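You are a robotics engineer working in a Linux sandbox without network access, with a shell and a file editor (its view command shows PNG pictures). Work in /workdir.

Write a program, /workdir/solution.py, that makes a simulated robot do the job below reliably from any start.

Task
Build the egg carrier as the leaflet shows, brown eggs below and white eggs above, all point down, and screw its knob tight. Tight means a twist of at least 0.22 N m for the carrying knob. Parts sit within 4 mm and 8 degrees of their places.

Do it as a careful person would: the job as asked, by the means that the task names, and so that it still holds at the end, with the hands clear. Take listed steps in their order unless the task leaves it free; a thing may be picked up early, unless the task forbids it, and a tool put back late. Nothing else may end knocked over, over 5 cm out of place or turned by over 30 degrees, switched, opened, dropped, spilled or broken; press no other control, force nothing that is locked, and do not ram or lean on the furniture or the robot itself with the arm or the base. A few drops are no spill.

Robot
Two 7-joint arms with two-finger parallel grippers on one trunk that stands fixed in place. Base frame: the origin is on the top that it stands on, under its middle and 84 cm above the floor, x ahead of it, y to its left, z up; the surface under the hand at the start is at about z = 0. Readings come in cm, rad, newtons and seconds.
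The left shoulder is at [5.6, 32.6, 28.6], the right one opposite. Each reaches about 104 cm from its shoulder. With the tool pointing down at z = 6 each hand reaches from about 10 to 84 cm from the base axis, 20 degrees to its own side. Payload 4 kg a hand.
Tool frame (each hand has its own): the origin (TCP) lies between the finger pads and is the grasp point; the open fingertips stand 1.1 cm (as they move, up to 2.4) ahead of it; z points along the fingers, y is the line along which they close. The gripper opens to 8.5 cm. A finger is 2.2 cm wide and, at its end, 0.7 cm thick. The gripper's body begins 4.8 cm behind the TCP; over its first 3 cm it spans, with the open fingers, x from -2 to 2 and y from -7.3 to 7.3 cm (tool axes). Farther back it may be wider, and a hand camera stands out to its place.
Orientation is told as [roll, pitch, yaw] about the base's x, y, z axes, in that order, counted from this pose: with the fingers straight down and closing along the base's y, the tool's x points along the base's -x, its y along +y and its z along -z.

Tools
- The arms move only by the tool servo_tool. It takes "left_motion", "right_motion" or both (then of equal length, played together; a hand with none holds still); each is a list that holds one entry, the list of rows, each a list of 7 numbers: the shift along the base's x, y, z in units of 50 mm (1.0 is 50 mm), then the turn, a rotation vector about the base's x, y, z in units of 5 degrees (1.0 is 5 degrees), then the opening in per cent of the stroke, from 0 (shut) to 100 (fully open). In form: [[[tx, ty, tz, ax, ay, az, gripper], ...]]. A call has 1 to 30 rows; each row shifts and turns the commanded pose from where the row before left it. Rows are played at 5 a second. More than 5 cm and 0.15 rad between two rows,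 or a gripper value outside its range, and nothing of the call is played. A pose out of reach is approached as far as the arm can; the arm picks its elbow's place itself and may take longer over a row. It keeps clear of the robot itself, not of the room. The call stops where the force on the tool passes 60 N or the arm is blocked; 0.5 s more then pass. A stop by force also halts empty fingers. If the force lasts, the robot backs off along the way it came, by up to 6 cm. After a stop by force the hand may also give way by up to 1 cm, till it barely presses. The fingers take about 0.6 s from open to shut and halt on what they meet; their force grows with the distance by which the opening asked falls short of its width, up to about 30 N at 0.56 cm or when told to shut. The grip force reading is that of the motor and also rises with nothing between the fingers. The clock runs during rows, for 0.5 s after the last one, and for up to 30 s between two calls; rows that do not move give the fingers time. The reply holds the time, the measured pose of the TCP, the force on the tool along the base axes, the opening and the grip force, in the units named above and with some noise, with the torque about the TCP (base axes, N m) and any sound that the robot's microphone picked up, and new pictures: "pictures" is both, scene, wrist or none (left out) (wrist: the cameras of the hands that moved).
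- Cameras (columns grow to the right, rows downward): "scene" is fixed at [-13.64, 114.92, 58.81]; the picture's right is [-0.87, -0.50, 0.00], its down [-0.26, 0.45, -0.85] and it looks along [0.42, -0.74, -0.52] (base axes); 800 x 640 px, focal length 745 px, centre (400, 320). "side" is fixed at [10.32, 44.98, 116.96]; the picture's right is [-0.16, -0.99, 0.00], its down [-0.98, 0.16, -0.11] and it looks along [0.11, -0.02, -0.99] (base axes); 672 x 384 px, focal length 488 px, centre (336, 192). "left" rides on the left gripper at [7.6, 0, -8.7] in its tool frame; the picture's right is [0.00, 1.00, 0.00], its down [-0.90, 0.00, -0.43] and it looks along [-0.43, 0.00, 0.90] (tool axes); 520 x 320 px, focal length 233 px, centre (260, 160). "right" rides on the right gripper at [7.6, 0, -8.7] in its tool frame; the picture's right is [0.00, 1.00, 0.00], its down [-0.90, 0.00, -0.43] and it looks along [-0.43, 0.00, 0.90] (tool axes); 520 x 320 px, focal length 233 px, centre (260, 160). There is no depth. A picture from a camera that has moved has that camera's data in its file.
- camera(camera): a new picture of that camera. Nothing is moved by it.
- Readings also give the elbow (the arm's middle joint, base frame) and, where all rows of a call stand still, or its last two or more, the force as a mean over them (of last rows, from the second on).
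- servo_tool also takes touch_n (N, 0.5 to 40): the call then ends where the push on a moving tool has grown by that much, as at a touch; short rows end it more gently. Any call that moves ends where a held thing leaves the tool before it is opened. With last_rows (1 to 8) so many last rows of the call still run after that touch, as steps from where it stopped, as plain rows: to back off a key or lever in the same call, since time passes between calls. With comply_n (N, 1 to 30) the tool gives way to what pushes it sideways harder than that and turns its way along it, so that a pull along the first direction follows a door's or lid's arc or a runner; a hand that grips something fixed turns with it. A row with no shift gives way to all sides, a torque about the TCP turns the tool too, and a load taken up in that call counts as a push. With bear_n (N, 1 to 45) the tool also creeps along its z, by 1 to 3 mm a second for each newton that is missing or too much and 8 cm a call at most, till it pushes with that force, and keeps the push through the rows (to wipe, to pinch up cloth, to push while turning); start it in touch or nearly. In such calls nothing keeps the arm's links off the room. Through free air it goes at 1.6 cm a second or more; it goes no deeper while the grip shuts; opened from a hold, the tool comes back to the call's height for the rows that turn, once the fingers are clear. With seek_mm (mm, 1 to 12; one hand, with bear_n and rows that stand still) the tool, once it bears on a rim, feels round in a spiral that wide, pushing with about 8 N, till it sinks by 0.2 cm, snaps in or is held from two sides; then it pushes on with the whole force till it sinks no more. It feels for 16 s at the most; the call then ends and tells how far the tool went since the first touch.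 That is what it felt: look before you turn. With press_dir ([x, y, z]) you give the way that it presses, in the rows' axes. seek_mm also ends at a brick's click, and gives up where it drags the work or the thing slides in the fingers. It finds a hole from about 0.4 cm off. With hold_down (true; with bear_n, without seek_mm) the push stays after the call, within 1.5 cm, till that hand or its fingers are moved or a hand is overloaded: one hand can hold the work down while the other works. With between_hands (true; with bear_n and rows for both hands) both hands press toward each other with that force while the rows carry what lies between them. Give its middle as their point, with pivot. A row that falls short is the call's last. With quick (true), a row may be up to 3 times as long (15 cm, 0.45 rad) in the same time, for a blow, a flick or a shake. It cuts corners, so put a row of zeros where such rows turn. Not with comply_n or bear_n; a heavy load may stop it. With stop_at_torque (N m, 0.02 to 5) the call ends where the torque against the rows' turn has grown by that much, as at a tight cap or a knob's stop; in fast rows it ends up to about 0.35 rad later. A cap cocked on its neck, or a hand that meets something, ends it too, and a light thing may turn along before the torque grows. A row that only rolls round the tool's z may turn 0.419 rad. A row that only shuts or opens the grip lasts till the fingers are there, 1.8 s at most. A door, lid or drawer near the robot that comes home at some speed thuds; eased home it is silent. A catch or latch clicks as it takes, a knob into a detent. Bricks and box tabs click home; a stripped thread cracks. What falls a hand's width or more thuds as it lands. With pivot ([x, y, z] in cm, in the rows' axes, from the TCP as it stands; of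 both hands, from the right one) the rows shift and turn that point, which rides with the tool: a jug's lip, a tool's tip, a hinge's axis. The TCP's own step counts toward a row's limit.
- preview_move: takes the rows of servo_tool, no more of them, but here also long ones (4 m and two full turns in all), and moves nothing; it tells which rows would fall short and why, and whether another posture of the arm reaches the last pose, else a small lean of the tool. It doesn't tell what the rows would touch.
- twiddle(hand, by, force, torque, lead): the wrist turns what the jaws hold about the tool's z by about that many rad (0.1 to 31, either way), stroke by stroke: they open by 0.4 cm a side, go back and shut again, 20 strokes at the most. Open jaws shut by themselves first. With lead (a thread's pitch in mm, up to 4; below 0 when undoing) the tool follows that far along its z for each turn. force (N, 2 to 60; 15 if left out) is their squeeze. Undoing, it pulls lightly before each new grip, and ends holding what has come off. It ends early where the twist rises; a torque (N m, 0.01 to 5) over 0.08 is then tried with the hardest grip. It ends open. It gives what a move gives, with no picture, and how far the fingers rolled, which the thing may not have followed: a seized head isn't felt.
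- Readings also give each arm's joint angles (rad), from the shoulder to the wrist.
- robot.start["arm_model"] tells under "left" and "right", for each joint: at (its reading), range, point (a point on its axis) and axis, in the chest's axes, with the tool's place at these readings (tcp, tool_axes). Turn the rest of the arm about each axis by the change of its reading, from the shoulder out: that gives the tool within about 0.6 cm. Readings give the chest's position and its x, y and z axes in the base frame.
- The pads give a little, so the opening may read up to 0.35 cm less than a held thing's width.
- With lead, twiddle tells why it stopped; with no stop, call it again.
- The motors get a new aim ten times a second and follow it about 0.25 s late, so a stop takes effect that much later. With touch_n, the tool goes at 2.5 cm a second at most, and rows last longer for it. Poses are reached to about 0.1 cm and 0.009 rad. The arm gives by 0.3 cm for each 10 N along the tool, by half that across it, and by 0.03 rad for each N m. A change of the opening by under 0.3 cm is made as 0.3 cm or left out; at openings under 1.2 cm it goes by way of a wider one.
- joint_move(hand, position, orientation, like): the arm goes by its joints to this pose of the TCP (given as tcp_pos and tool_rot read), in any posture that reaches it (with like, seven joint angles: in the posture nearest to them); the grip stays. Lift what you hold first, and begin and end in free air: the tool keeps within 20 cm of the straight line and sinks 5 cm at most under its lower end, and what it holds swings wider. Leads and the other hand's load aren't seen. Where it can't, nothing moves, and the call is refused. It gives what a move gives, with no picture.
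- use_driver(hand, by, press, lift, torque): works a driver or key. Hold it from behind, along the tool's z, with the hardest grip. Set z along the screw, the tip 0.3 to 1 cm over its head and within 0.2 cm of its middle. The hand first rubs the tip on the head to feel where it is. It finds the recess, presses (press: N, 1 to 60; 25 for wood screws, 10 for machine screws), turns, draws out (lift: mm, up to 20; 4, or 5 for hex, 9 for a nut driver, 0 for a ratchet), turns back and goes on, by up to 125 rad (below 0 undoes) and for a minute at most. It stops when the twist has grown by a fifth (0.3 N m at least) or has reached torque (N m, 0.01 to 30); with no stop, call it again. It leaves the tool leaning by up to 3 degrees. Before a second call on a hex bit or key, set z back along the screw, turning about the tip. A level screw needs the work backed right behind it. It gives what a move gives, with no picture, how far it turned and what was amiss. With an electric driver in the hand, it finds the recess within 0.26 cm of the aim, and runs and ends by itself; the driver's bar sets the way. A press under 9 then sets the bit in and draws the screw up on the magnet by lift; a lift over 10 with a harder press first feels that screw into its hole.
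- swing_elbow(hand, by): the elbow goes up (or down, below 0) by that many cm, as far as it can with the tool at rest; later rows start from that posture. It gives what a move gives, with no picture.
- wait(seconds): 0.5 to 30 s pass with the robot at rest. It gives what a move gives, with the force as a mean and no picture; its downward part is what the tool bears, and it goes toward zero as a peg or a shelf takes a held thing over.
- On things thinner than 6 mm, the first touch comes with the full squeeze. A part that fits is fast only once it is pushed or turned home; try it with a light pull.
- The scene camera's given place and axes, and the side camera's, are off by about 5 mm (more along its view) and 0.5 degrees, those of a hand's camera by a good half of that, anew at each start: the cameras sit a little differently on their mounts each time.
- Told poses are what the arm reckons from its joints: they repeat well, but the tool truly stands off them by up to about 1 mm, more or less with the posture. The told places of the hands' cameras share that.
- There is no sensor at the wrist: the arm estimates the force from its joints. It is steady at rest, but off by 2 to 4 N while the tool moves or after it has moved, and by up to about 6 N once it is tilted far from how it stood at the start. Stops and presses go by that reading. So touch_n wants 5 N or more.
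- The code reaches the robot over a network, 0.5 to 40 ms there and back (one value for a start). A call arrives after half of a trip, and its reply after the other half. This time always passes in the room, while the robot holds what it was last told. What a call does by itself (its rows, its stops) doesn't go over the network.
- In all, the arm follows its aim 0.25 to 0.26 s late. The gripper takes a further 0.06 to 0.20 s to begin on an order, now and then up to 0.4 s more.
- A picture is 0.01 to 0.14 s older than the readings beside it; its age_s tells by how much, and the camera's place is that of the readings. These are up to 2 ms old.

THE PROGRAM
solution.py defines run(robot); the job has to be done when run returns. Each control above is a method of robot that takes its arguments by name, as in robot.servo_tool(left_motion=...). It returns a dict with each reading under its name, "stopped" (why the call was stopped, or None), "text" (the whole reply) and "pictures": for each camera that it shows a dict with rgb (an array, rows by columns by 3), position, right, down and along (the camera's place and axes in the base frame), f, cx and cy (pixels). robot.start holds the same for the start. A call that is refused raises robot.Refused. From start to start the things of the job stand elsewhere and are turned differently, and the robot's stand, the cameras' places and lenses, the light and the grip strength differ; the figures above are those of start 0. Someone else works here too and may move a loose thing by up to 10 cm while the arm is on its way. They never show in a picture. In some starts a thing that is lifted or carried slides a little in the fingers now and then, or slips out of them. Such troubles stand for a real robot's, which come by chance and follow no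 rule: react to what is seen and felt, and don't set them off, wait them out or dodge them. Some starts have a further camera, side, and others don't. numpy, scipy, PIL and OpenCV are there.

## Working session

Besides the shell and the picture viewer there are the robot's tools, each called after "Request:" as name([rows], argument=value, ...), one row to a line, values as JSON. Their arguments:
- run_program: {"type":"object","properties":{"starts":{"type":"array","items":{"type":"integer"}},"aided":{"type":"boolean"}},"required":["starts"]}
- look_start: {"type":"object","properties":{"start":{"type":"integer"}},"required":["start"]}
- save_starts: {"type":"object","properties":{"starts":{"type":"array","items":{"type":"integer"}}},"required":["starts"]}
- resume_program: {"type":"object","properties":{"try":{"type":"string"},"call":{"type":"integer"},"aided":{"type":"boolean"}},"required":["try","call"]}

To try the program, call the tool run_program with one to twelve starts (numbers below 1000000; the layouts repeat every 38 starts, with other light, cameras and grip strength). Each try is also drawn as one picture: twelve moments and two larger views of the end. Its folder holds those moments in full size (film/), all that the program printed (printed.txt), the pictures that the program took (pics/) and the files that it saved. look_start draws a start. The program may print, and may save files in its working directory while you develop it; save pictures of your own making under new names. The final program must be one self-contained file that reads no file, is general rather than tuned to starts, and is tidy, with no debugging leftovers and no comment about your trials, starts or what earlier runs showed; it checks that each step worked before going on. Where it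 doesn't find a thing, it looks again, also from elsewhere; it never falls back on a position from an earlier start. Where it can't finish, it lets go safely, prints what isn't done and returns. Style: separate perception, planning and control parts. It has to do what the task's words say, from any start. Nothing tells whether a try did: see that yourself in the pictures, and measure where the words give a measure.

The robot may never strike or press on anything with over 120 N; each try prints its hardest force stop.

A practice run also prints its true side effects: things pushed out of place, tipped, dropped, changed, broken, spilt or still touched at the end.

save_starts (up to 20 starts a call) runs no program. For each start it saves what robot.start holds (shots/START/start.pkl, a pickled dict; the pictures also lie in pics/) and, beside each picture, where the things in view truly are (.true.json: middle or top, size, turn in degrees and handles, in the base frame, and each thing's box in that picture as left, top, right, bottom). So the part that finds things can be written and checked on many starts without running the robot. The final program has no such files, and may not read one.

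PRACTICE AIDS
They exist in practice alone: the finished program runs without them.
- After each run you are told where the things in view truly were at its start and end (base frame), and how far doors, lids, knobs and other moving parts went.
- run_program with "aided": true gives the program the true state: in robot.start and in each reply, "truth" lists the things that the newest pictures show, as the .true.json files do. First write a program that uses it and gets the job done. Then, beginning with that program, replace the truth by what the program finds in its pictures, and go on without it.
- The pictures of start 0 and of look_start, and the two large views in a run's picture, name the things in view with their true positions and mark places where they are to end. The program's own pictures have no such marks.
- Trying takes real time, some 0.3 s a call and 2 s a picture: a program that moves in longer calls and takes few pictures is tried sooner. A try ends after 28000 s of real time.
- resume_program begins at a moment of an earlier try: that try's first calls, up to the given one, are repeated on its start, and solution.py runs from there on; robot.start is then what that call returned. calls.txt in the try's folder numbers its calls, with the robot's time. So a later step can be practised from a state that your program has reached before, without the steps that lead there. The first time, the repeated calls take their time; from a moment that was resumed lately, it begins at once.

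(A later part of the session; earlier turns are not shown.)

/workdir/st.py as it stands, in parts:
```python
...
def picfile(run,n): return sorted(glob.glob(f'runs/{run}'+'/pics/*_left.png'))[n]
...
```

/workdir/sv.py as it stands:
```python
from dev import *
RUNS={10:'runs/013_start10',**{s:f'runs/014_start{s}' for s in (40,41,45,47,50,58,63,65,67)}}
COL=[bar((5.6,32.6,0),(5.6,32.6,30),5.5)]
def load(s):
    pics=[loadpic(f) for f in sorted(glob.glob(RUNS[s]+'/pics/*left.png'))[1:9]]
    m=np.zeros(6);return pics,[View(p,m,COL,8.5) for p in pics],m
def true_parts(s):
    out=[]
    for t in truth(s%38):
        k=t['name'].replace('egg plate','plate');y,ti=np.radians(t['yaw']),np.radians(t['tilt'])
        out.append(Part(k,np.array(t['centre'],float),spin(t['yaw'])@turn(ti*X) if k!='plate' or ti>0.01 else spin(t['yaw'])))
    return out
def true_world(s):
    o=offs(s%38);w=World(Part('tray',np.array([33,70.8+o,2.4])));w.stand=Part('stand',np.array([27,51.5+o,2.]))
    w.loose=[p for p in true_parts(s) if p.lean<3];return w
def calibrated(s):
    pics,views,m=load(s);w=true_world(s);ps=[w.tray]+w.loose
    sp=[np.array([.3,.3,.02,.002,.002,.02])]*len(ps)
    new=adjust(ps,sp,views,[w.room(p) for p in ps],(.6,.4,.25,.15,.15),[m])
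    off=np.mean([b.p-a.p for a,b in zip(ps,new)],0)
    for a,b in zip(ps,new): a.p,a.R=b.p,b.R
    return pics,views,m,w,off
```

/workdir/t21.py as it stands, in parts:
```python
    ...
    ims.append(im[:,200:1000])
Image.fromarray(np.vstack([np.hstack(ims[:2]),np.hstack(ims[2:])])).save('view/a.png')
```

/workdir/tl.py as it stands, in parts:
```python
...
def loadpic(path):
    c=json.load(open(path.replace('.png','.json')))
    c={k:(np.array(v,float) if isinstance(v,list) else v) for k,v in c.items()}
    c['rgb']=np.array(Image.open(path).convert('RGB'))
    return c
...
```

```bash
cd /workdir && cat st.py odd.sh ed.py mk.sh && ls runs | tail -14 && grep -n "" runs/023*183*/log.txt | tail -60 | cut -c1-260
```

```text
from sv import *
def state(run,call):
    S=[json.loads(l) for l in open(glob.glob(f'runs/{run}/states.txt')[0])]
    s=[s for s in S if s['call']<=call][-1]
    load=lambda key:[Part(k,np.array(p),np.array(R)) for k,p,R in s[key]]
    w=World(load('fixed')[0]);w.stand,w.loose,w.built=load('fixed')[1],load('loose'),load('built')
    ch={k:Chain(s['arm_model'][k],np.array(s['chest'])) for k in ('left','right')}
    q={k:np.array(s['readings'][k+'_joint angles']) for k in ch}
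    return w,ch['left'],q['left'],CAMERA_MAST+arm_solids(ch['right'],q['right']),np.array(s['mount'])
log=lambda *a:print(*a)
def picfile(run,n): return sorted(glob.glob(f'runs/{run}'+'/pics/*_left.png'))[n]
def snapinfo(run,n):
    f=f'runs/{run}'+'/snaps.txt'
    return [s for s in map(json.loads,open(f)) if s['n']==n][0] if os.path.exists(f) else None
def view(run,n,width=5.2):
    s=snapinfo(run,n);w,ch,q,fx,m=state(run,max(s['call'],first(run)) if s else 99)
    return View(loadpic(picfile(run,n)),m,fx+(arm_solids(ch,np.array(s['q']))[:-2] if s else column(ch)),s['width'] if s else width)
def first(run): return json.loads(open(glob.glob(f'runs/{run}/states.txt')[0]).readline())['call']
def crop(run,n,v,parts,room,half=60,s=3):
    im=draw(v,loadpic(picfile(run,n))['rgb'],parts,room,s);u,y=(v.project(np.mean([p.p for p in parts],0)[None])[0][0]*s).astype(int)
    im=np.pad(im,((half*s,)*2,(half*s,)*2,(0,0)));return im[max(y,0):max(y,0)+2*half*s,max(u,0):max(u,0)+2*half*s]
#!/bin/bash
# odd.sh RUNPREFIX: unusual log lines
for d in runs/$1*; do echo "## $d $(tail -1 $d/log.txt | cut -c1-24)"; grep -E '!!|LOST|SLIPPED|MISSED|GONE|no way|no grasp|aside|way closed|refused|doubt|found|missing \[.+\]' $d/log.txt | cut -c1-${2:-150} | head -${3:-12}; done
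def sub(p,a,b):
    s=open(p).read();assert s.count(a)==1,(p,s.count(a),a);open(p,'w').write(s.replace(a,b))
def between(p,a,b,new):
    s=open(p).read();i=s.index(a);j=s.index(b,i) if b else len(s);open(p,'w').write(s[:i]+new+s[j:])
#!/bin/bash
# usage: mk.sh files... -> solution.py
out=/workdir/solution.py; : > $out
first=1
for f in "$@"; do [ $first = 1 ] || printf '\n\n' >> $out; first=0; cat $f >> $out; done
python -m py_compile $out
021_start146
022_start118
023_start155
023_start160
023_start171
023_start173
023_start175
023_start177
023_start178
023_start179
023_start183
023_start187
023_start188
023_start189
319:[795 p150 t1359 c149]   on post plate [27.07 71.66 12.09] lean 2.3 yaw 29.3 (err [ 0.07  0.16 -0.01] true 1 yaw 29.0) misfits [0.42 0.84 0.78]
320:[795 p150 t1359 c149]   hover tool lean 16.37 q [-0.82  0.25  0.01  1.95  0.28  0.7  -0.76]
321:[800 p151 t1367 c149]   built white egg [31.79 69.03 12.41] lean 13.8 (err [0.19 0.13 0.01] true 7) off [ 0.2   0.11 -0.13] presence 0.82 1
322:[824 p155 t1405 c152]   on post plate [27.09 71.65 12.02] lean 0.3 yaw 29.6 (err [-0.01  0.15 -0.08] true 0 yaw 29.0) misfits [0.4  0.81 0.82]
323:[824 p155 t1405 c152]   built white egg [22.47 69.03 12.48] lean 3.0 (err [-0.03  0.13 -0.02] true 1) off [ 0.05  0.03 -0.06] presence 0.88 4
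324:[824 p155 t1405 c152]   built white egg [31.68 74.26 12.52] lean 4.2 (err [-0.02  0.16  0.02] true 1) off [ 0.04  0.02 -0.02] presence 0.77 4
325:[824 p155 t1405 c152]   built white egg [27.14 76.95 12.5 ] lean 8.0 (err [0.04 0.15 0.  ] true 3) off [ 0.07  0.03 -0.03] presence 0.86 4
326:[831 p158 t1414 c153]   built white egg [27.12 76.95 12.49] lean 7.7 (err [ 0.02  0.15 -0.01] true 3) off [ 0.06  0.03 -0.04] presence 0.83 7
327:[831 p158 t1414 c153]   built white egg [27.04 66.32 12.49] lean 10.3 (err [ 0.04  0.12 -0.01] true 5) off [ 0.04  0.   -0.05] presence 0.77 7
328:[851 p161 t1447 c154]   built white egg [27.04 66.32 12.48] lean 9.4 (err [ 0.04  0.12 -0.02] true 5) off [ 0.04 -0.   -0.06] presence 0.78 10
329:[851 p161 t1447 c154]   built white egg [22.51 74.31 12.49] lean 1.6 (err [ 0.01  0.11 -0.01] true 0) off [ 0.05  0.01 -0.05] presence 0.8 10
330:[851 p161 t1447 c154]   built white egg [31.67 68.95 12.43] lean 10.8 (err [0.07 0.05 0.03] true 7) off [ 0.06  0.01 -0.11] presence 0.71 10
331:[863 p164 t1463 c155]   built white egg [31.66 68.97 12.45] lean 10.7 (err [0.06 0.07 0.05] true 7) off [ 0.06  0.03 -0.09] presence 0.75 13
332:[863 p164 t1463 c155]   options [5.47]
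333:[863 p164 t1463 c156]   options [6.11]
334:[863 p164 t1463 c156] == PLACE white egg [27.   66.32 12.54]
335:[878 p167 t1486 c157]   examined white egg [27.05 66.32 12.48] lean 12.0 (err [ 0.05  0.12 -0.02] true 5) was [27.04 66.32 12.48] 9.35 presence 0.88 misfit 0.22
336:[878 p167 t1486 c157]   options [5.66]
337:[878 p167 t1486 c157]   take white egg [27.05 66.32 12.48] lean 12.0 (err [ 0.05  0.12 -0.02] true 5) 4 to goal
338:[882 p168 t1491 c157]   locate white egg [27.02 66.35 12.48] lean 11.3 (err [ 0.02  0.15 -0.02] true 5) moved [-0.03  0.02 -0.  ] presence 0.86
339:[885 p169 t1496 c157]   locate white egg [27.07 66.32 12.45] lean 10.7 (err [ 0.07  0.12 -0.05] true 5) moved [ 0.04 -0.03 -0.03] presence 0.8
340:[886 p169 t1498 c157]   gripped 4.22 tool lean 5.49 q [-1.55  0.53 -0.84  1.97  0.64  0.87  0.87]
341:[895 p170 t1513 c158]   in hand white egg [27.19 66.47 19.42] lean 7.0 (err [ 0.19  0.07 -0.08] true 6) slid [-0.14  0.01  0.15] [-4.81 -5.   -0.1 ] presence 0.7 misfit 0.42
342:[895 p170 t1513 c158]   stand 0.73
343:[895 p170 t1513 c158]   on post plate [27.08 71.66 12.1 ] lean 0.7 yaw 30.4 (err [-0.02  0.06  0.  ] true 0 yaw 30.0) misfits [0.27 0.8  0.85]
344:[898 p171 t1516 c158]   in hand white egg [26.98 66.29 19.7 ] lean 2.6 (err [-0.02  0.09  0.  ] true 5) slid [ 0.13  0.01 -0.11] [ 2.31 -0.65  0.04] presence 0.81 misfit 0.22
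345:[898 p171 t1516 c158]   stand 0.78
346:[898 p171 t1516 c158]   on post plate [27.05 71.64 12.07] lean 0.8 yaw 30.5 (err [-0.05  0.04 -0.03] true 0 yaw 30.0) misfits [0.44 0.77 0.81]
347:[898 p171 t1516 c158]   hover tool lean 9.32 q [-1.01  0.18  0.03  2.   -0.05  0.78 -2.47]
348:[903 p172 t1524 c158]   built white egg [26.96 66.27 12.67] lean 4.2 (err [-0.14  0.07  0.27] true 1) off [-0.11 -0.05  0.13] presence 0.95 1
349:[903 p172 t1524 c158] == PLACE white egg [31.64 69.01 12.54]
350:[925 p175 t1563 c160]   examined white egg [31.67 69.09 12.45] lean 9.1 (err [-0.03  0.09  0.05] true 7) was [31.66 68.97 12.45] 10.72 presence 0.86 misfit 0.29
351:[925 p175 t1563 c160]   options [6.44]
352:[925 p175 t1563 c160]   take white egg [31.67 69.09 12.45] lean 9.1 (err [-0.03  0.09  0.05] true 7) 4 to goal
353:[930 p176 t1570 c160]   locate white egg [31.72 69.04 12.47] lean 9.0 (err [0.02 0.04 0.07] true 7) moved [ 0.05 -0.05  0.02] presence 0.88
354:[933 p177 t1575 c160]   locate white egg [31.72 68.98 12.45] lean 8.4 (err [ 0.02 -0.02  0.05] true 7) moved [-0.01 -0.06 -0.02] presence 0.59
355:[934 p177 t1576 c160]   gripped 4.29 tool lean 6.08 q [-0.92  0.46 -0.01  1.86  0.1   0.74  2.41]
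356:[937 p178 t1579 c161]   in hand white egg [31.72 69.23 19.37] lean 3.0 (err [ 0.02  0.13 -0.13] true 2) slid [-0.13 -0.01  0.21] [-0.26 -2.98 -0.01] presence 0.61 misfit 0.41
357:[937 p178 t1579 c161]   stand 0.7
358:[937 p178 t1579 c161]   on post plate [27.04 71.62 12.07] lean 1.2 yaw 31.4 (err [ 0.04  0.12 -0.03] true 1 yaw 31.0) misfits [0.38 0.81 0.82]
359:[937 p178 t1579 c161]   hover tool lean 11.54 q [-0.9   0.27 -0.04  1.9   0.19  0.76  2.47]
360:[940 p178 t1585 c161]   turned -1.41 got -1.41
361:[943 p179 t1588 c161]   built white egg [31.72 68.81 12.83] lean 3.7 (err [ 0.02 -0.09  0.33] true 2) off [ 0.1  -0.16  0.29] presence 0.9 1
362:[969 p183 t1631 c164]   on post plate [27.05 71.6  12.04] lean 0.4 yaw 30.8 (err [-0.05  0.1  -0.06] true 0 yaw 31.0) misfits [0.35 0.82 0.83]
363:[969 p183 t1631 c164]   built white egg [22.49 68.91 12.52] lean 2.4 (err [-0.01  0.11  0.02] true 1) off [ 0.02 -0.   -0.02] presence 0.89 4
364:[969 p183 t1631 c165]   built white egg [31.58 74.26 12.54] lean 1.6 (err [-0.02  0.06  0.04] true 1) off [-0.01 -0.07  0.  ] presence 0.8 4
365:[969 p183 t1631 c165]   built white egg [26.97 76.91 12.52] lean 5.6 (err [-0.03  0.11  0.02] true 3) off [ 0.   -0.01 -0.01] presence 0.91 4
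366:[969 p183 t1631 c165]   built white egg [22.44 74.19 12.53] lean 2.9 (err [0.04 0.09 0.03] true 1) off [ 0.03 -0.02 -0.  ] presence 0.9 4
367:[969 p183 t1631 c165]   built white egg [27.11 66.31 12.42] lean 4.4 (err [0.01 0.11 0.02] true 1) off [ 0.01 -0.01 -0.11] presence 0.8 4
368:[969 p183 t1631 c165]   built white egg [31.65 69.02 12.49] lean 0.9 (err [-0.05  0.12 -0.01] true 2) off [-0.01 -0.01 -0.04] presence 0.75 4
369:[969 p183 t1631 c165] == PLACE long spacer [27.03 71.62 15.29]
370:[1010 p191 t1700 c170]   slid tray [33.24 91.25  2.4 ] by [-0.09  0.03  0.  ] presence 0.84
371:[1010 p191 t1700 c175] doubt long spacer [23.46 66.2   2.4 ] lean 90.0 0.35
372:[1030 p194 t1737 c177] doubt long spacer [24.36 39.83  2.4 ] lean 90.0 0.31
373:[1049 p197 t1768 c179] found None [] missing ['long spacer']
374:[1088 p205 t1831 c185]   slid tray [33.25 91.24  2.4 ] by [ 0. -0.  0.] presence 0.87
375:[1088 p205 t1831 c195] doubt long spacer [1.44 4.43 2.09] lean 0.0 0.39
376:[1088 p205 t1831 c198] doubt long spacer [51.2 68.   1.9] lean 51.5 0.39
377:[1103 p208 t1870 c200] doubt long spacer [  3.49 103.29   2.04] lean 52.8 0.19
378:[1124 p211 t1908 c201] found None [] missing ['long spacer']
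```

```bash
cd /workdir && head -50 runs/023_start183/log.txt | cut -c1-200; grep -n "long spacer" runs/023_start183/log.txt | cut -c1-200; ls runs/023_start183; cat runs/023_start183/printed.txt | tail; cat sv.py dev.py
```

```text
[0 p0 t0 c1] tray [(0.43, array([32.48, 90.74,  2.39])), (0.4, array([32.82, 91.04,  2.39])), (0.45, array([32.89, 91.54,  2.4 ]))]
[50 p8 t86 c5] fixtures [33.03 90.98  2.34] 0.45 (array([27.07, 71.65,  1.99]), np.float64(0.748369538875283))
[65 p10 t112 c27] mount [-0.04  0.12 -0.03 -0.07  0.01  0.19] missing []
[65 p10 t112 c27]     tray [33.06 90.99  2.4 ] lean 0.2 0.65
[65 p10 t112 c27]     stand [27.03 71.62  1.99] lean 0.1 0.77
[65 p10 t112 c27]     plate [25.23 15.66  2.49] lean 0.4 yaw 9.6 (err [ 0.13  0.06 -0.01] true 0 yaw 10.0) 0.77
[65 p10 t112 c27]     plate [38.6  36.59  2.45] lean 0.0 yaw 30.0 (err [ 0.1   0.09 -0.05] true 0 yaw 30.0) 0.83
[65 p10 t112 c27]     lid [41.88 71.91  2.53] lean 0.1 yaw 30.3 0.75
[65 p10 t112 c27]     brown egg [30.03 84.93  4.57] lean 0.1 (err [ 0.03  0.13 -0.03] true 0) 0.58
[65 p10 t112 c27]     brown egg [24.01 84.93  4.59] lean 0.0 (err [ 0.01  0.13 -0.01] true 0) 0.57
[65 p10 t112 c27]     brown egg [29.98 96.93  4.59] lean 0.1 (err [-0.02  0.13 -0.01] true 0) 0.63
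[65 p10 t112 c27]     brown egg [30.01 90.93  4.61] lean 0.1 (err [0.01 0.13 0.01] true 0) 0.59
[65 p10 t112 c28]     brown egg [23.96 96.92  4.61] lean 0.1 (err [-0.04  0.12  0.01] true 0) 0.59
[65 p10 t112 c28]     white egg [35.98 84.91  4.68] lean 0.1 (err [-0.02  0.11  0.08] true 0) 0.89
[65 p10 t112 c28]     white egg [36.34 57.5   4.23] lean 0.0 (err [0.04 0.1  0.03] true 0) 0.74
[65 p10 t112 c28]     white egg [41.97 90.92  4.68] lean 0.1 (err [-0.03  0.12  0.08] true 0) 0.86
[65 p10 t112 c28]     white egg [35.98 90.93  4.65] lean 0.1 (err [-0.02  0.13  0.05] true 0) 0.83
[65 p10 t112 c28]     white egg [35.99 96.97  4.61] lean 0.1 (err [-0.01  0.17  0.01] true 0) 0.81
[65 p10 t112 c28]     white egg [41.98 96.95  4.6 ] lean 0.1 (err [-0.02  0.15 -0.  ] true 0) 0.79
[65 p10 t112 c28]     brown egg [24.   90.93  4.6 ] lean 0.0 (err [-0.    0.13 -0.  ] true 0) 0.54
[65 p10 t112 c28]     knob [22.76 39.79  3.19] lean 0.0 0.66
[65 p10 t112 c28]     long spacer [37.48 24.08  3.5 ] lean 0.1 (err [ 0.08  0.08 -0.  ] true 0) 0.67
[65 p10 t112 c28]     short spacer [33.03 52.51  2.39] lean 0.0 (err [ 0.03  0.11 -0.01] true 0) 0.73
[65 p10 t112 c28]     long spacer [21.22 47.09  3.5 ] lean 0.0 0.58
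[65 p10 t112 c28] == PLACE short spacer [27.03 71.62  3.59]
[65 p10 t112 c30]   options [3.71]
[65 p10 t112 c30]   take short spacer [33.03 52.51  2.39] lean 0.0 (err [ 0.03  0.11 -0.01] true 0) 4 to goal
[69 p11 t142 c31]   locate short spacer [32.93 52.57  2.4 ] lean 0.0 (err [-0.07  0.17 -0.  ] true 0) moved [-0.1   0.06  0.01] presence 0.7
[72 p12 t147 c31]   locate short spacer [32.64 52.65  2.39] lean 0.0 (err [-0.36  0.25 -0.01] true 0) moved [-0.29  0.08 -0.01] presence 0.56
[73 p12 t148 c31]   gripped 2.01 tool lean 45.09 q [-2.    1.13 -0.97  2.27  0.33  0.29 -1.62]
[78 p13 t155 c31]   in hand short spacer [27.01 71.6  23.56] lean 8.9 (err [-0.49 -0.    0.06] true 0) slid [-0.04  0.01 -0.1 ] [-0.02  9.   -0.72] presence 0.72 misfit 0.32
[78 p13 t155 c31]   stand 0.69
[81 p14 t158 c31]   in hand short spacer [27.58 71.56 23.54] lean 14.6 (err [-0.02  0.06  0.04] true 9) slid [-0.32  0.01  0.39] [  0.03 -14.62  -0.32] presence 0.58 misfit 0.43
[81 p14 t158 c31]   stand 0.74
[84 p15 t160 c31]   in hand short spacer [26.73 71.64 23.6 ] lean 14.6 (err [-0.37  0.04  0.1 ] true 6) slid [ 0.2   0.   -0.31] [-0.15 14.57  1.06] presence 0.8 misfit 0.26
[84 p15 t160 c31]   stand 0.65
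[87 p16 t163 c31]   in hand short spacer [27.1  71.62 23.35] lean 0.3 (err [-0.3   0.12 -0.05] true 9) slid [ 0.05 -0.01  0.11] [-0.17  0.23 -0.02] presence 0.61 misfit 0.45
[87 p16 t163 c31]   stand 0.76
[87 p16 t163 c31]   hover tool lean 54.26 q [-2.42  0.84 -1.22  1.87 -0.22  0.81 -1.51]
[89 p16 t166 c31]     arm [25.95 71.74 24.13] [-0.01  0.05  2.36] F [-0.7, -3.9, 0.1] T [ 0.34 -0.42  0.55] w 2.01 | stopped in row 6 touch, as far along as the tool got 
[90 p16 t167 c32]     arm [25.94 71.7  24.13] [-0.02  0.01  2.36] F [-0.3, -4.0, 0.1] T [ 0.33 -0.25  0.59] w 2.01 | stopped in row 4 touch, as far along as the tool got 
[91 p16 t189 c32]   !!TEXT the left tool went since the first touch: [-0.25, -0.07, -6.52]
[91 p16 t189 c32]     arm [25.7  71.62 17.6 ] None F [0.6, -4.7, 0.1] T [ 0.43 -0.13  0.61] w 1.94 | None 
[92 p16 t193 c32]     arm [25.59 71.67  6.3 ] None F [-0.4, -2.8, -0.7] T [ 0.39 -0.32  0.66] w 1.94 | None 
[93 p17 t193 c32]   built short spacer [27.02 71.6   4.42] lean 1.1 (err [ 0.02  0.2  -0.08] true 2) off [-0.01 -0.03  0.08] presence 0.51 1
[94 p17 t195 c32]     arm [25.64 71.67  5.44] [0.05 0.   0.77] F [0.4, -4.0, -0.8] T [ 0.27 -0.45  0.74] w 1.94 | stopped in row 10 touch, as far along as the tool got 
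[95 p17 t197 c32]     arm [25.63 71.66  5.44] [ 0.04 -0.01  0.77] F [0.3, -4.2, 0.2] T [ 0.28 -0.29  0.67] w 1.94 | stopped in row 5 touch, as far along as the tool got 
[95 p17 t197 c32]   seated -0.03 tool off plan [-0.33 -0.03 -0.23]
[98 p18 t201 c32]   built short spacer [27.03 71.62  3.59] lean 0.0 (err [ 0.03  0.22 -0.01] true 0) off [0. 0. 0.] presence 0.5 1
[98 p18 t201 c32] == PLACE plate [27.03 71.62  5.69]
22:[65 p10 t112 c28]     long spacer [37.48 24.08  3.5 ] lean 0.1 (err [ 0.08  0.08 -0.  ] true 0) 0.67
24:[65 p10 t112 c28]     long spacer [21.22 47.09  3.5 ] lean 0.0 0.58
178:[430 p82 t716 c70] == PLACE long spacer [27.03 71.62  8.89]
180:[430 p82 t716 c74]   take long spacer [21.22 47.09  3.5 ] lean 0.0 4 to goal
181:[437 p83 t731 c75]   locate long spacer [21.24 47.17  3.5 ] lean 0.0 moved [0.02 0.08 0.  ] presence 0.71
182:[440 p84 t735 c75]   locate long spacer [21.04 46.89  3.49] lean 0.0 moved [-0.2  -0.28 -0.  ] presence 0.64
184:[449 p85 t749 c75]   in hand long spacer [27.15 71.37 24.6 ] lean 5.3 slid [ 0.2  -0.02 -0.26] [-0.71  5.25  7.44] presence 0.7 misfit 0.39
186:[452 p86 t751 c75]   in hand long spacer [27.05 71.49 24.5 ] lean 1.8 slid [ 0.13 -0.02 -0.09] [-0.38  1.57  1.85] presence 0.78 misfit 0.35
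194:[458 p87 t778 c75]   built long spacer [27.05 71.62  9.46] lean 1.4 off [0.02 0.   0.01] presence 0.18 1
198:[463 p88 t785 c76]   built long spacer [27.03 71.62  8.79] lean 0.2 off [ 0.   -0.   -0.09] presence 0.2 1
199:[474 p90 t801 c76]   built long spacer [27.03 71.61  9.12] lean 1.3 off [ 0.   -0.01  0.23] presence 0.06 2
201:[489 p93 t826 c78] found 13.0 [] missing ['long spacer']
203:[514 p96 t872 c83] found 22.0 [] missing ['long spacer']
205:[544 p104 t923 c97] doubt long spacer [38.67 57.67  2.4 ] lean 90.0 0.31
206:[569 p107 t976 c99] found None [] missing ['long spacer']
208:[619 p115 t1064 c119] doubt long spacer [1.49 4.29 2.1 ] lean 0.0 0.45
209:[619 p115 t1064 c122] doubt long spacer [1.46 4.96 2.04] lean 30.7 0.35
210:[619 p115 t1064 c125] doubt long spacer [2.67 2.96 1.77] lean 4.2 0.33
211:[619 p115 t1064 c128] found None [] missing ['long spacer']
212:[619 p115 t1064 c128] == PLACE long spacer [27.03 71.62  8.89]
214:[619 p115 t1064 c132]   take long spacer [37.48 24.08  3.5 ] lean 0.1 (err [ 0.08  0.08 -0.  ] true 0) 4 to goal
215:[627 p116 t1104 c133]   locate long spacer [37.5 24.1  3.5] lean 0.0 (err [ 0.1  0.1 -0. ] true 0) moved [0.01 0.01 0.  ] presence 0.8
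216:[630 p117 t1110 c133]   locate long spacer [37.49 24.12  3.5 ] lean 0.0 (err [ 0.09  0.12 -0.  ] true 0) moved [-0.01  0.02 -0.  ] presence 0.8
218:[639 p118 t1122 c133]   in hand long spacer [27.05 71.6  24.44] lean 0.2 (err [-0.05  0.1  -0.06] true 0) slid [-0.09  0.    0.04] [ 0.16 -0.02  0.07] presence 0.74 misfit 0.25
222:[643 p119 t1130 c133]   built long spacer [27.03 71.65  9.35] lean 0.6 (err [ 0.03  0.15 -0.15] true 0) off [-0.    0.03 -0.12] presence 0.58 1
226:[648 p120 t1138 c133]   built long spacer [27.03 71.63  8.91] lean 2.4 (err [0.03 0.13 0.01] true 0) off [0.   0.   0.02] presence 0.78 1
369:[969 p183 t1631 c165] == PLACE long spacer [27.03 71.62 15.29]
371:[1010 p191 t1700 c175] doubt long spacer [23.46 66.2   2.4 ] lean 90.0 0.35
372:[1030 p194 t1737 c177] doubt long spacer [24.36 39.83  2.4 ] lean 90.0 0.31
373:[1049 p197 t1768 c179] found None [] missing ['long spacer']
375:[1088 p205 t1831 c195] doubt long spacer [1.44 4.43 2.09] lean 0.0 0.39
376:[1088 p205 t1831 c198] doubt long spacer [51.2 68.   1.9] lean 51.5 0.39
377:[1103 p208 t1870 c200] doubt long spacer [  3.49 103.29   2.04] lean 52.8 0.19
378:[1124 p211 t1908 c201] found None [] missing ['long spacer']
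calls.txt
film
film.png
log.txt
moves.txt
pics
printed.txt
snaps.txt
solution.py
states.txt
  File "solution.py", line 2308, in build
    self.place(self.world.next_on_post(kind))
    ~~~~~~~~~~^^^^^^^^^^^^^^^^^^^^^^^^^^^^^^^
  File "solution.py", line 2365, in place
    if self._move_toward(goal) and self._confirm(goal):
       ~~~~~~~~~~~~~~~~~^^^^^^
  File "solution.py", line 2388, in _move_toward
    raise Stuck(f"a {goal.kind} wasn't found")
<run_path>.Stuck: a long spacer wasn't found
Not finished: a long spacer wasn't found.  Still to be put in: long spacer, lid, knob.
from dev import *
RUNS={10:'runs/013_start10',**{s:f'runs/014_start{s}' for s in (40,41,45,47,50,58,63,65,67)}}
COL=[bar((5.6,32.6,0),(5.6,32.6,30),5.5)]
def load(s):
    pics=[loadpic(f) for f in sorted(glob.glob(RUNS[s]+'/pics/*left.png'))[1:9]]
    m=np.zeros(6);return pics,[View(p,m,COL,8.5) for p in pics],m
def true_parts(s):
    out=[]
    for t in truth(s%38):
        k=t['name'].replace('egg plate','plate');y,ti=np.radians(t['yaw']),np.radians(t['tilt'])
        out.append(Part(k,np.array(t['centre'],float),spin(t['yaw'])@turn(ti*X) if k!='plate' or ti>0.01 else spin(t['yaw'])))
    return out
def true_world(s):
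    o=offs(s%38);w=World(Part('tray',np.array([33,70.8+o,2.4])));w.stand=Part('stand',np.array([27,51.5+o,2.]))
    w.loose=[p for p in true_parts(s) if p.lean<3];return w
def calibrated(s):
    pics,views,m=load(s);w=true_world(s);ps=[w.tray]+w.loose
    sp=[np.array([.3,.3,.02,.002,.002,.02])]*len(ps)
    new=adjust(ps,sp,views,[w.room(p) for p in ps],(.6,.4,.25,.15,.15),[m])
    off=np.mean([b.p-a.p for a,b in zip(ps,new)],0)
    for a,b in zip(ps,new): a.p,a.R=b.p,b.R
    return pics,views,m,w,off
import os,sys,time,re
os.chdir('/workdir')
from tl import *
for _f in sorted(glob.glob('src/*.py')): exec(compile(open(_f).read(),_f,'exec'))
np.set_printoptions(precision=2,suppress=True,linewidth=170)
def draw(view,rgb,parts,room=None,s=1.0,mask=False):
    im=cv2.resize(rgb,None,fx=s,fy=s,interpolation=cv2.INTER_CUBIC).copy()
    if mask:
        m=cv2.resize(np.isfinite(view.depth).astype(np.uint8),None,fx=s,fy=s)>0;im[m]=(im[m]*.7+[70,0,70]).astype(np.uint8)
    for p in parts:
        r=room or Obstacles([x for o in parts if o is not p for x in o.solids()])
        t=view.trace(p,r);a=view.agreement(p.kind,t)
        for (u,v),x in zip((t.pixels+.5)*s,a): cv2.circle(im,(int(u),int(v)),1 if s>1.4 else 0,(0,255,0) if x>.5 else (255,0,0),-1)
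    return im
```

View /workdir/runs/023_start183/film.png

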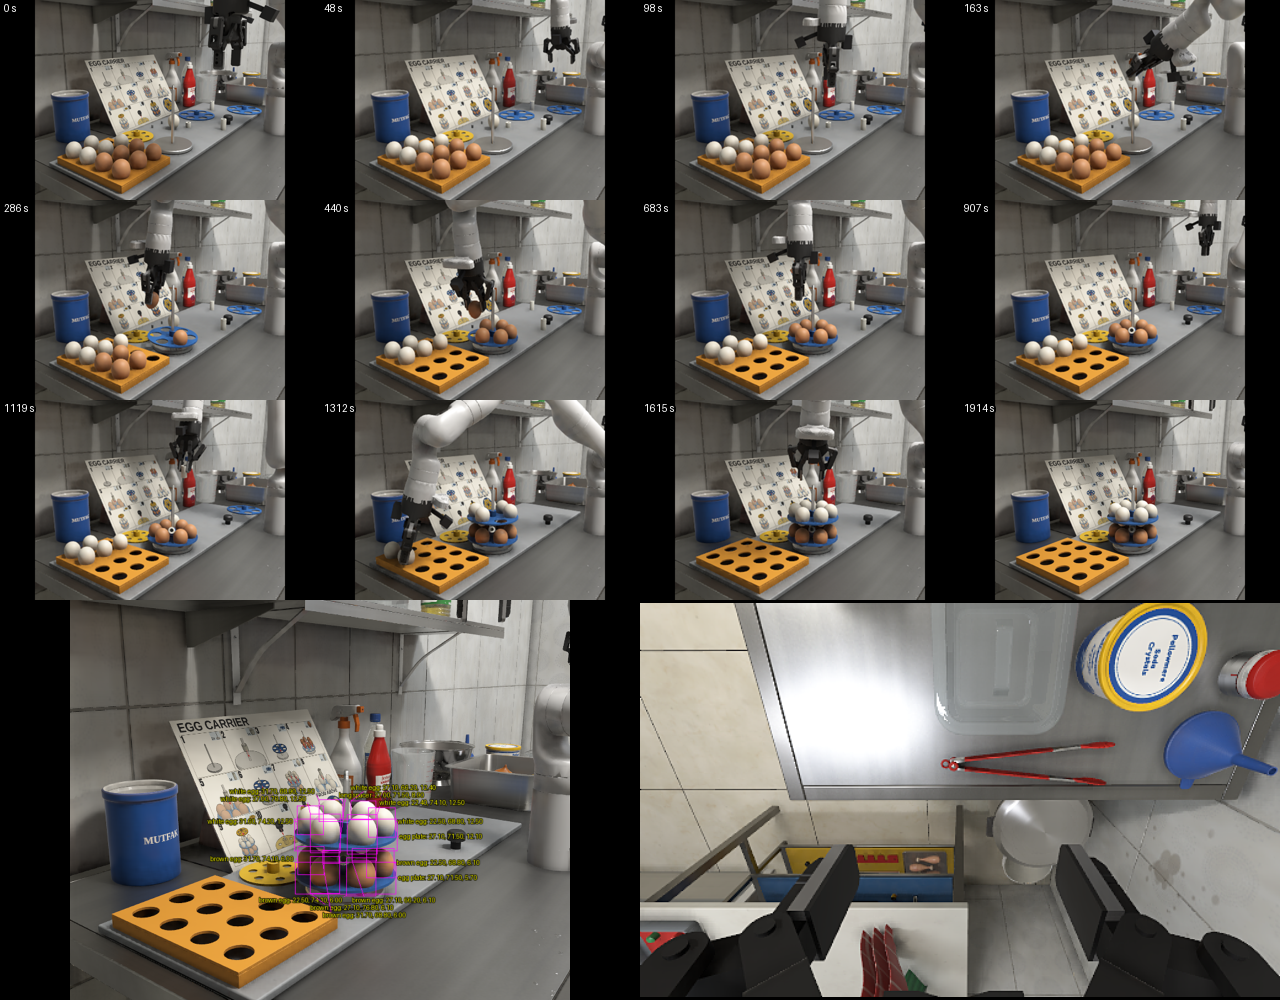

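```bash
cd /workdir && sed -n 178,200p runs/023_start183/log.txt | cut -c1-220; python - <<'E'
import re
s=open('st.py').read()
s=s.replace("def picfile(run,n): return sorted(glob.glob(f'runs/{run}'+'/pics/*_left.png'))[n]","def picfile(run,n): return sorted(glob.glob(f'runs/{run}'+'/pics/*_left.png'),key=lambda f:int(os.path.basename(f).split('_')[0]))[n]")
open('st.py','w').write(s)
E
cat > t32.py <<'E'
from st import *
run=sys.argv[1];ims=[]
for n in map(int,sys.argv[2:]):
    im=loadpic(picfile(run,n))['rgb'].copy();cv2.putText(im,str(n),(5,20),0,.7,(255,255,0),2);ims.append(im)
while len(ims)%3: ims.append(0*ims[0])
im=np.vstack([np.hstack(ims[k:k+3]) for k in range(0,len(ims),3)])
cv2.imwrite('view/a.png',im[...,::-1])
E
python t32.py 023_start183 11 12 13 83 84 85 86 87 88
```

```text
[430 p82 t716 c70] == PLACE long spacer [27.03 71.62  8.89]
[430 p82 t716 c74]   options [2.39]
[430 p82 t716 c74]   take long spacer [21.22 47.09  3.5 ] lean 0.0 4 to goal
[437 p83 t731 c75]   locate long spacer [21.24 47.17  3.5 ] lean 0.0 moved [0.02 0.08 0.  ] presence 0.71
[440 p84 t735 c75]   locate long spacer [21.04 46.89  3.49] lean 0.0 moved [-0.2  -0.28 -0.  ] presence 0.64
[441 p84 t736 c75]   gripped 1.94 tool lean 37.59 q [-1.38  1.07 -0.97  1.98  0.64  1.26 -0.8 ]
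[449 p85 t749 c75]   in hand long spacer [27.15 71.37 24.6 ] lean 5.3 slid [ 0.2  -0.02 -0.26] [-0.71  5.25  7.44] presence 0.7 misfit 0.39
[449 p85 t749 c75]   stand 0.59
[452 p86 t751 c75]   in hand long spacer [27.05 71.49 24.5 ] lean 1.8 slid [ 0.13 -0.02 -0.09] [-0.38  1.57  1.85] presence 0.78 misfit 0.35
[452 p86 t751 c75]   stand 0.58
[452 p86 t751 c75]   hover tool lean 44.32 q [-1.44  0.4  -1.1   2.09  1.25  1.2   1.02]
[454 p86 t754 c75]     arm [27.23 70.64 24.49] [ 0.   -0.06  2.44] F [0.5, -2.4, -1.1] T [0.49 0.01 0.15] w 1.94 | stopped in row 7 touch, as far along as the tool got 
[455 p86 t756 c75]     arm [27.3  70.76 24.52] [0.07 0.06 2.47] F [-0.3, -1.6, -0.7] T [ 0.51 -0.15 -0.09] w 1.94 | stopped in row 4 touch, as far along as the tool got 
[456 p86 t775 c75]   !!TEXT the left tool went since the first touch: [0.07, 1.24, -8.0]
[456 p86 t775 c75]     arm [27.35 71.98 16.5 ] None F [-0.1, -2.5, -1.3] T [ 0.64 -0.14 -0.01] w 1.94 | None 
[457 p86 t778 c75]     arm [27.39 71.96 10.73] None F [0.7, -2.4, -0.8] T [ 0.52 -0.08  0.22] w 1.94 | None 
[458 p87 t778 c75]   built long spacer [27.05 71.62  9.46] lean 1.4 off [0.02 0.   0.01] presence 0.18 1
[459 p87 t780 c76]     arm [27.38 72.03 10.31] [-0.01  0.07  0.96] F [-0.2, -3.0, 2.3] T [ 0.44 -0.24 -0.03] w 1.94 | stopped in row 8 touch, as far along as the tool got 
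[460 p87 t781 c76]     arm [27.35 71.95 10.3 ] [-0.04 -0.01  0.95] F [-0.7, -2.3, 2.7] T [ 0.46 -0.22 -0.05] w 1.94 | stopped in row 4 touch, as far along as the tool got 
[460 p87 t781 c76]   seated 0.15 tool off plan [0.12 1.25 0.15]
[463 p88 t785 c76]   built long spacer [27.03 71.62  8.79] lean 0.2 off [ 0.   -0.   -0.09] presence 0.2 1
[474 p90 t801 c76]   built long spacer [27.03 71.61  9.12] lean 1.3 off [ 0.   -0.01  0.23] presence 0.06 2
[489 p93 t826 c78]   slid tray [33.32 91.28  2.4 ] by [ 0.    0.08 -0.  ] presence 0.87
```

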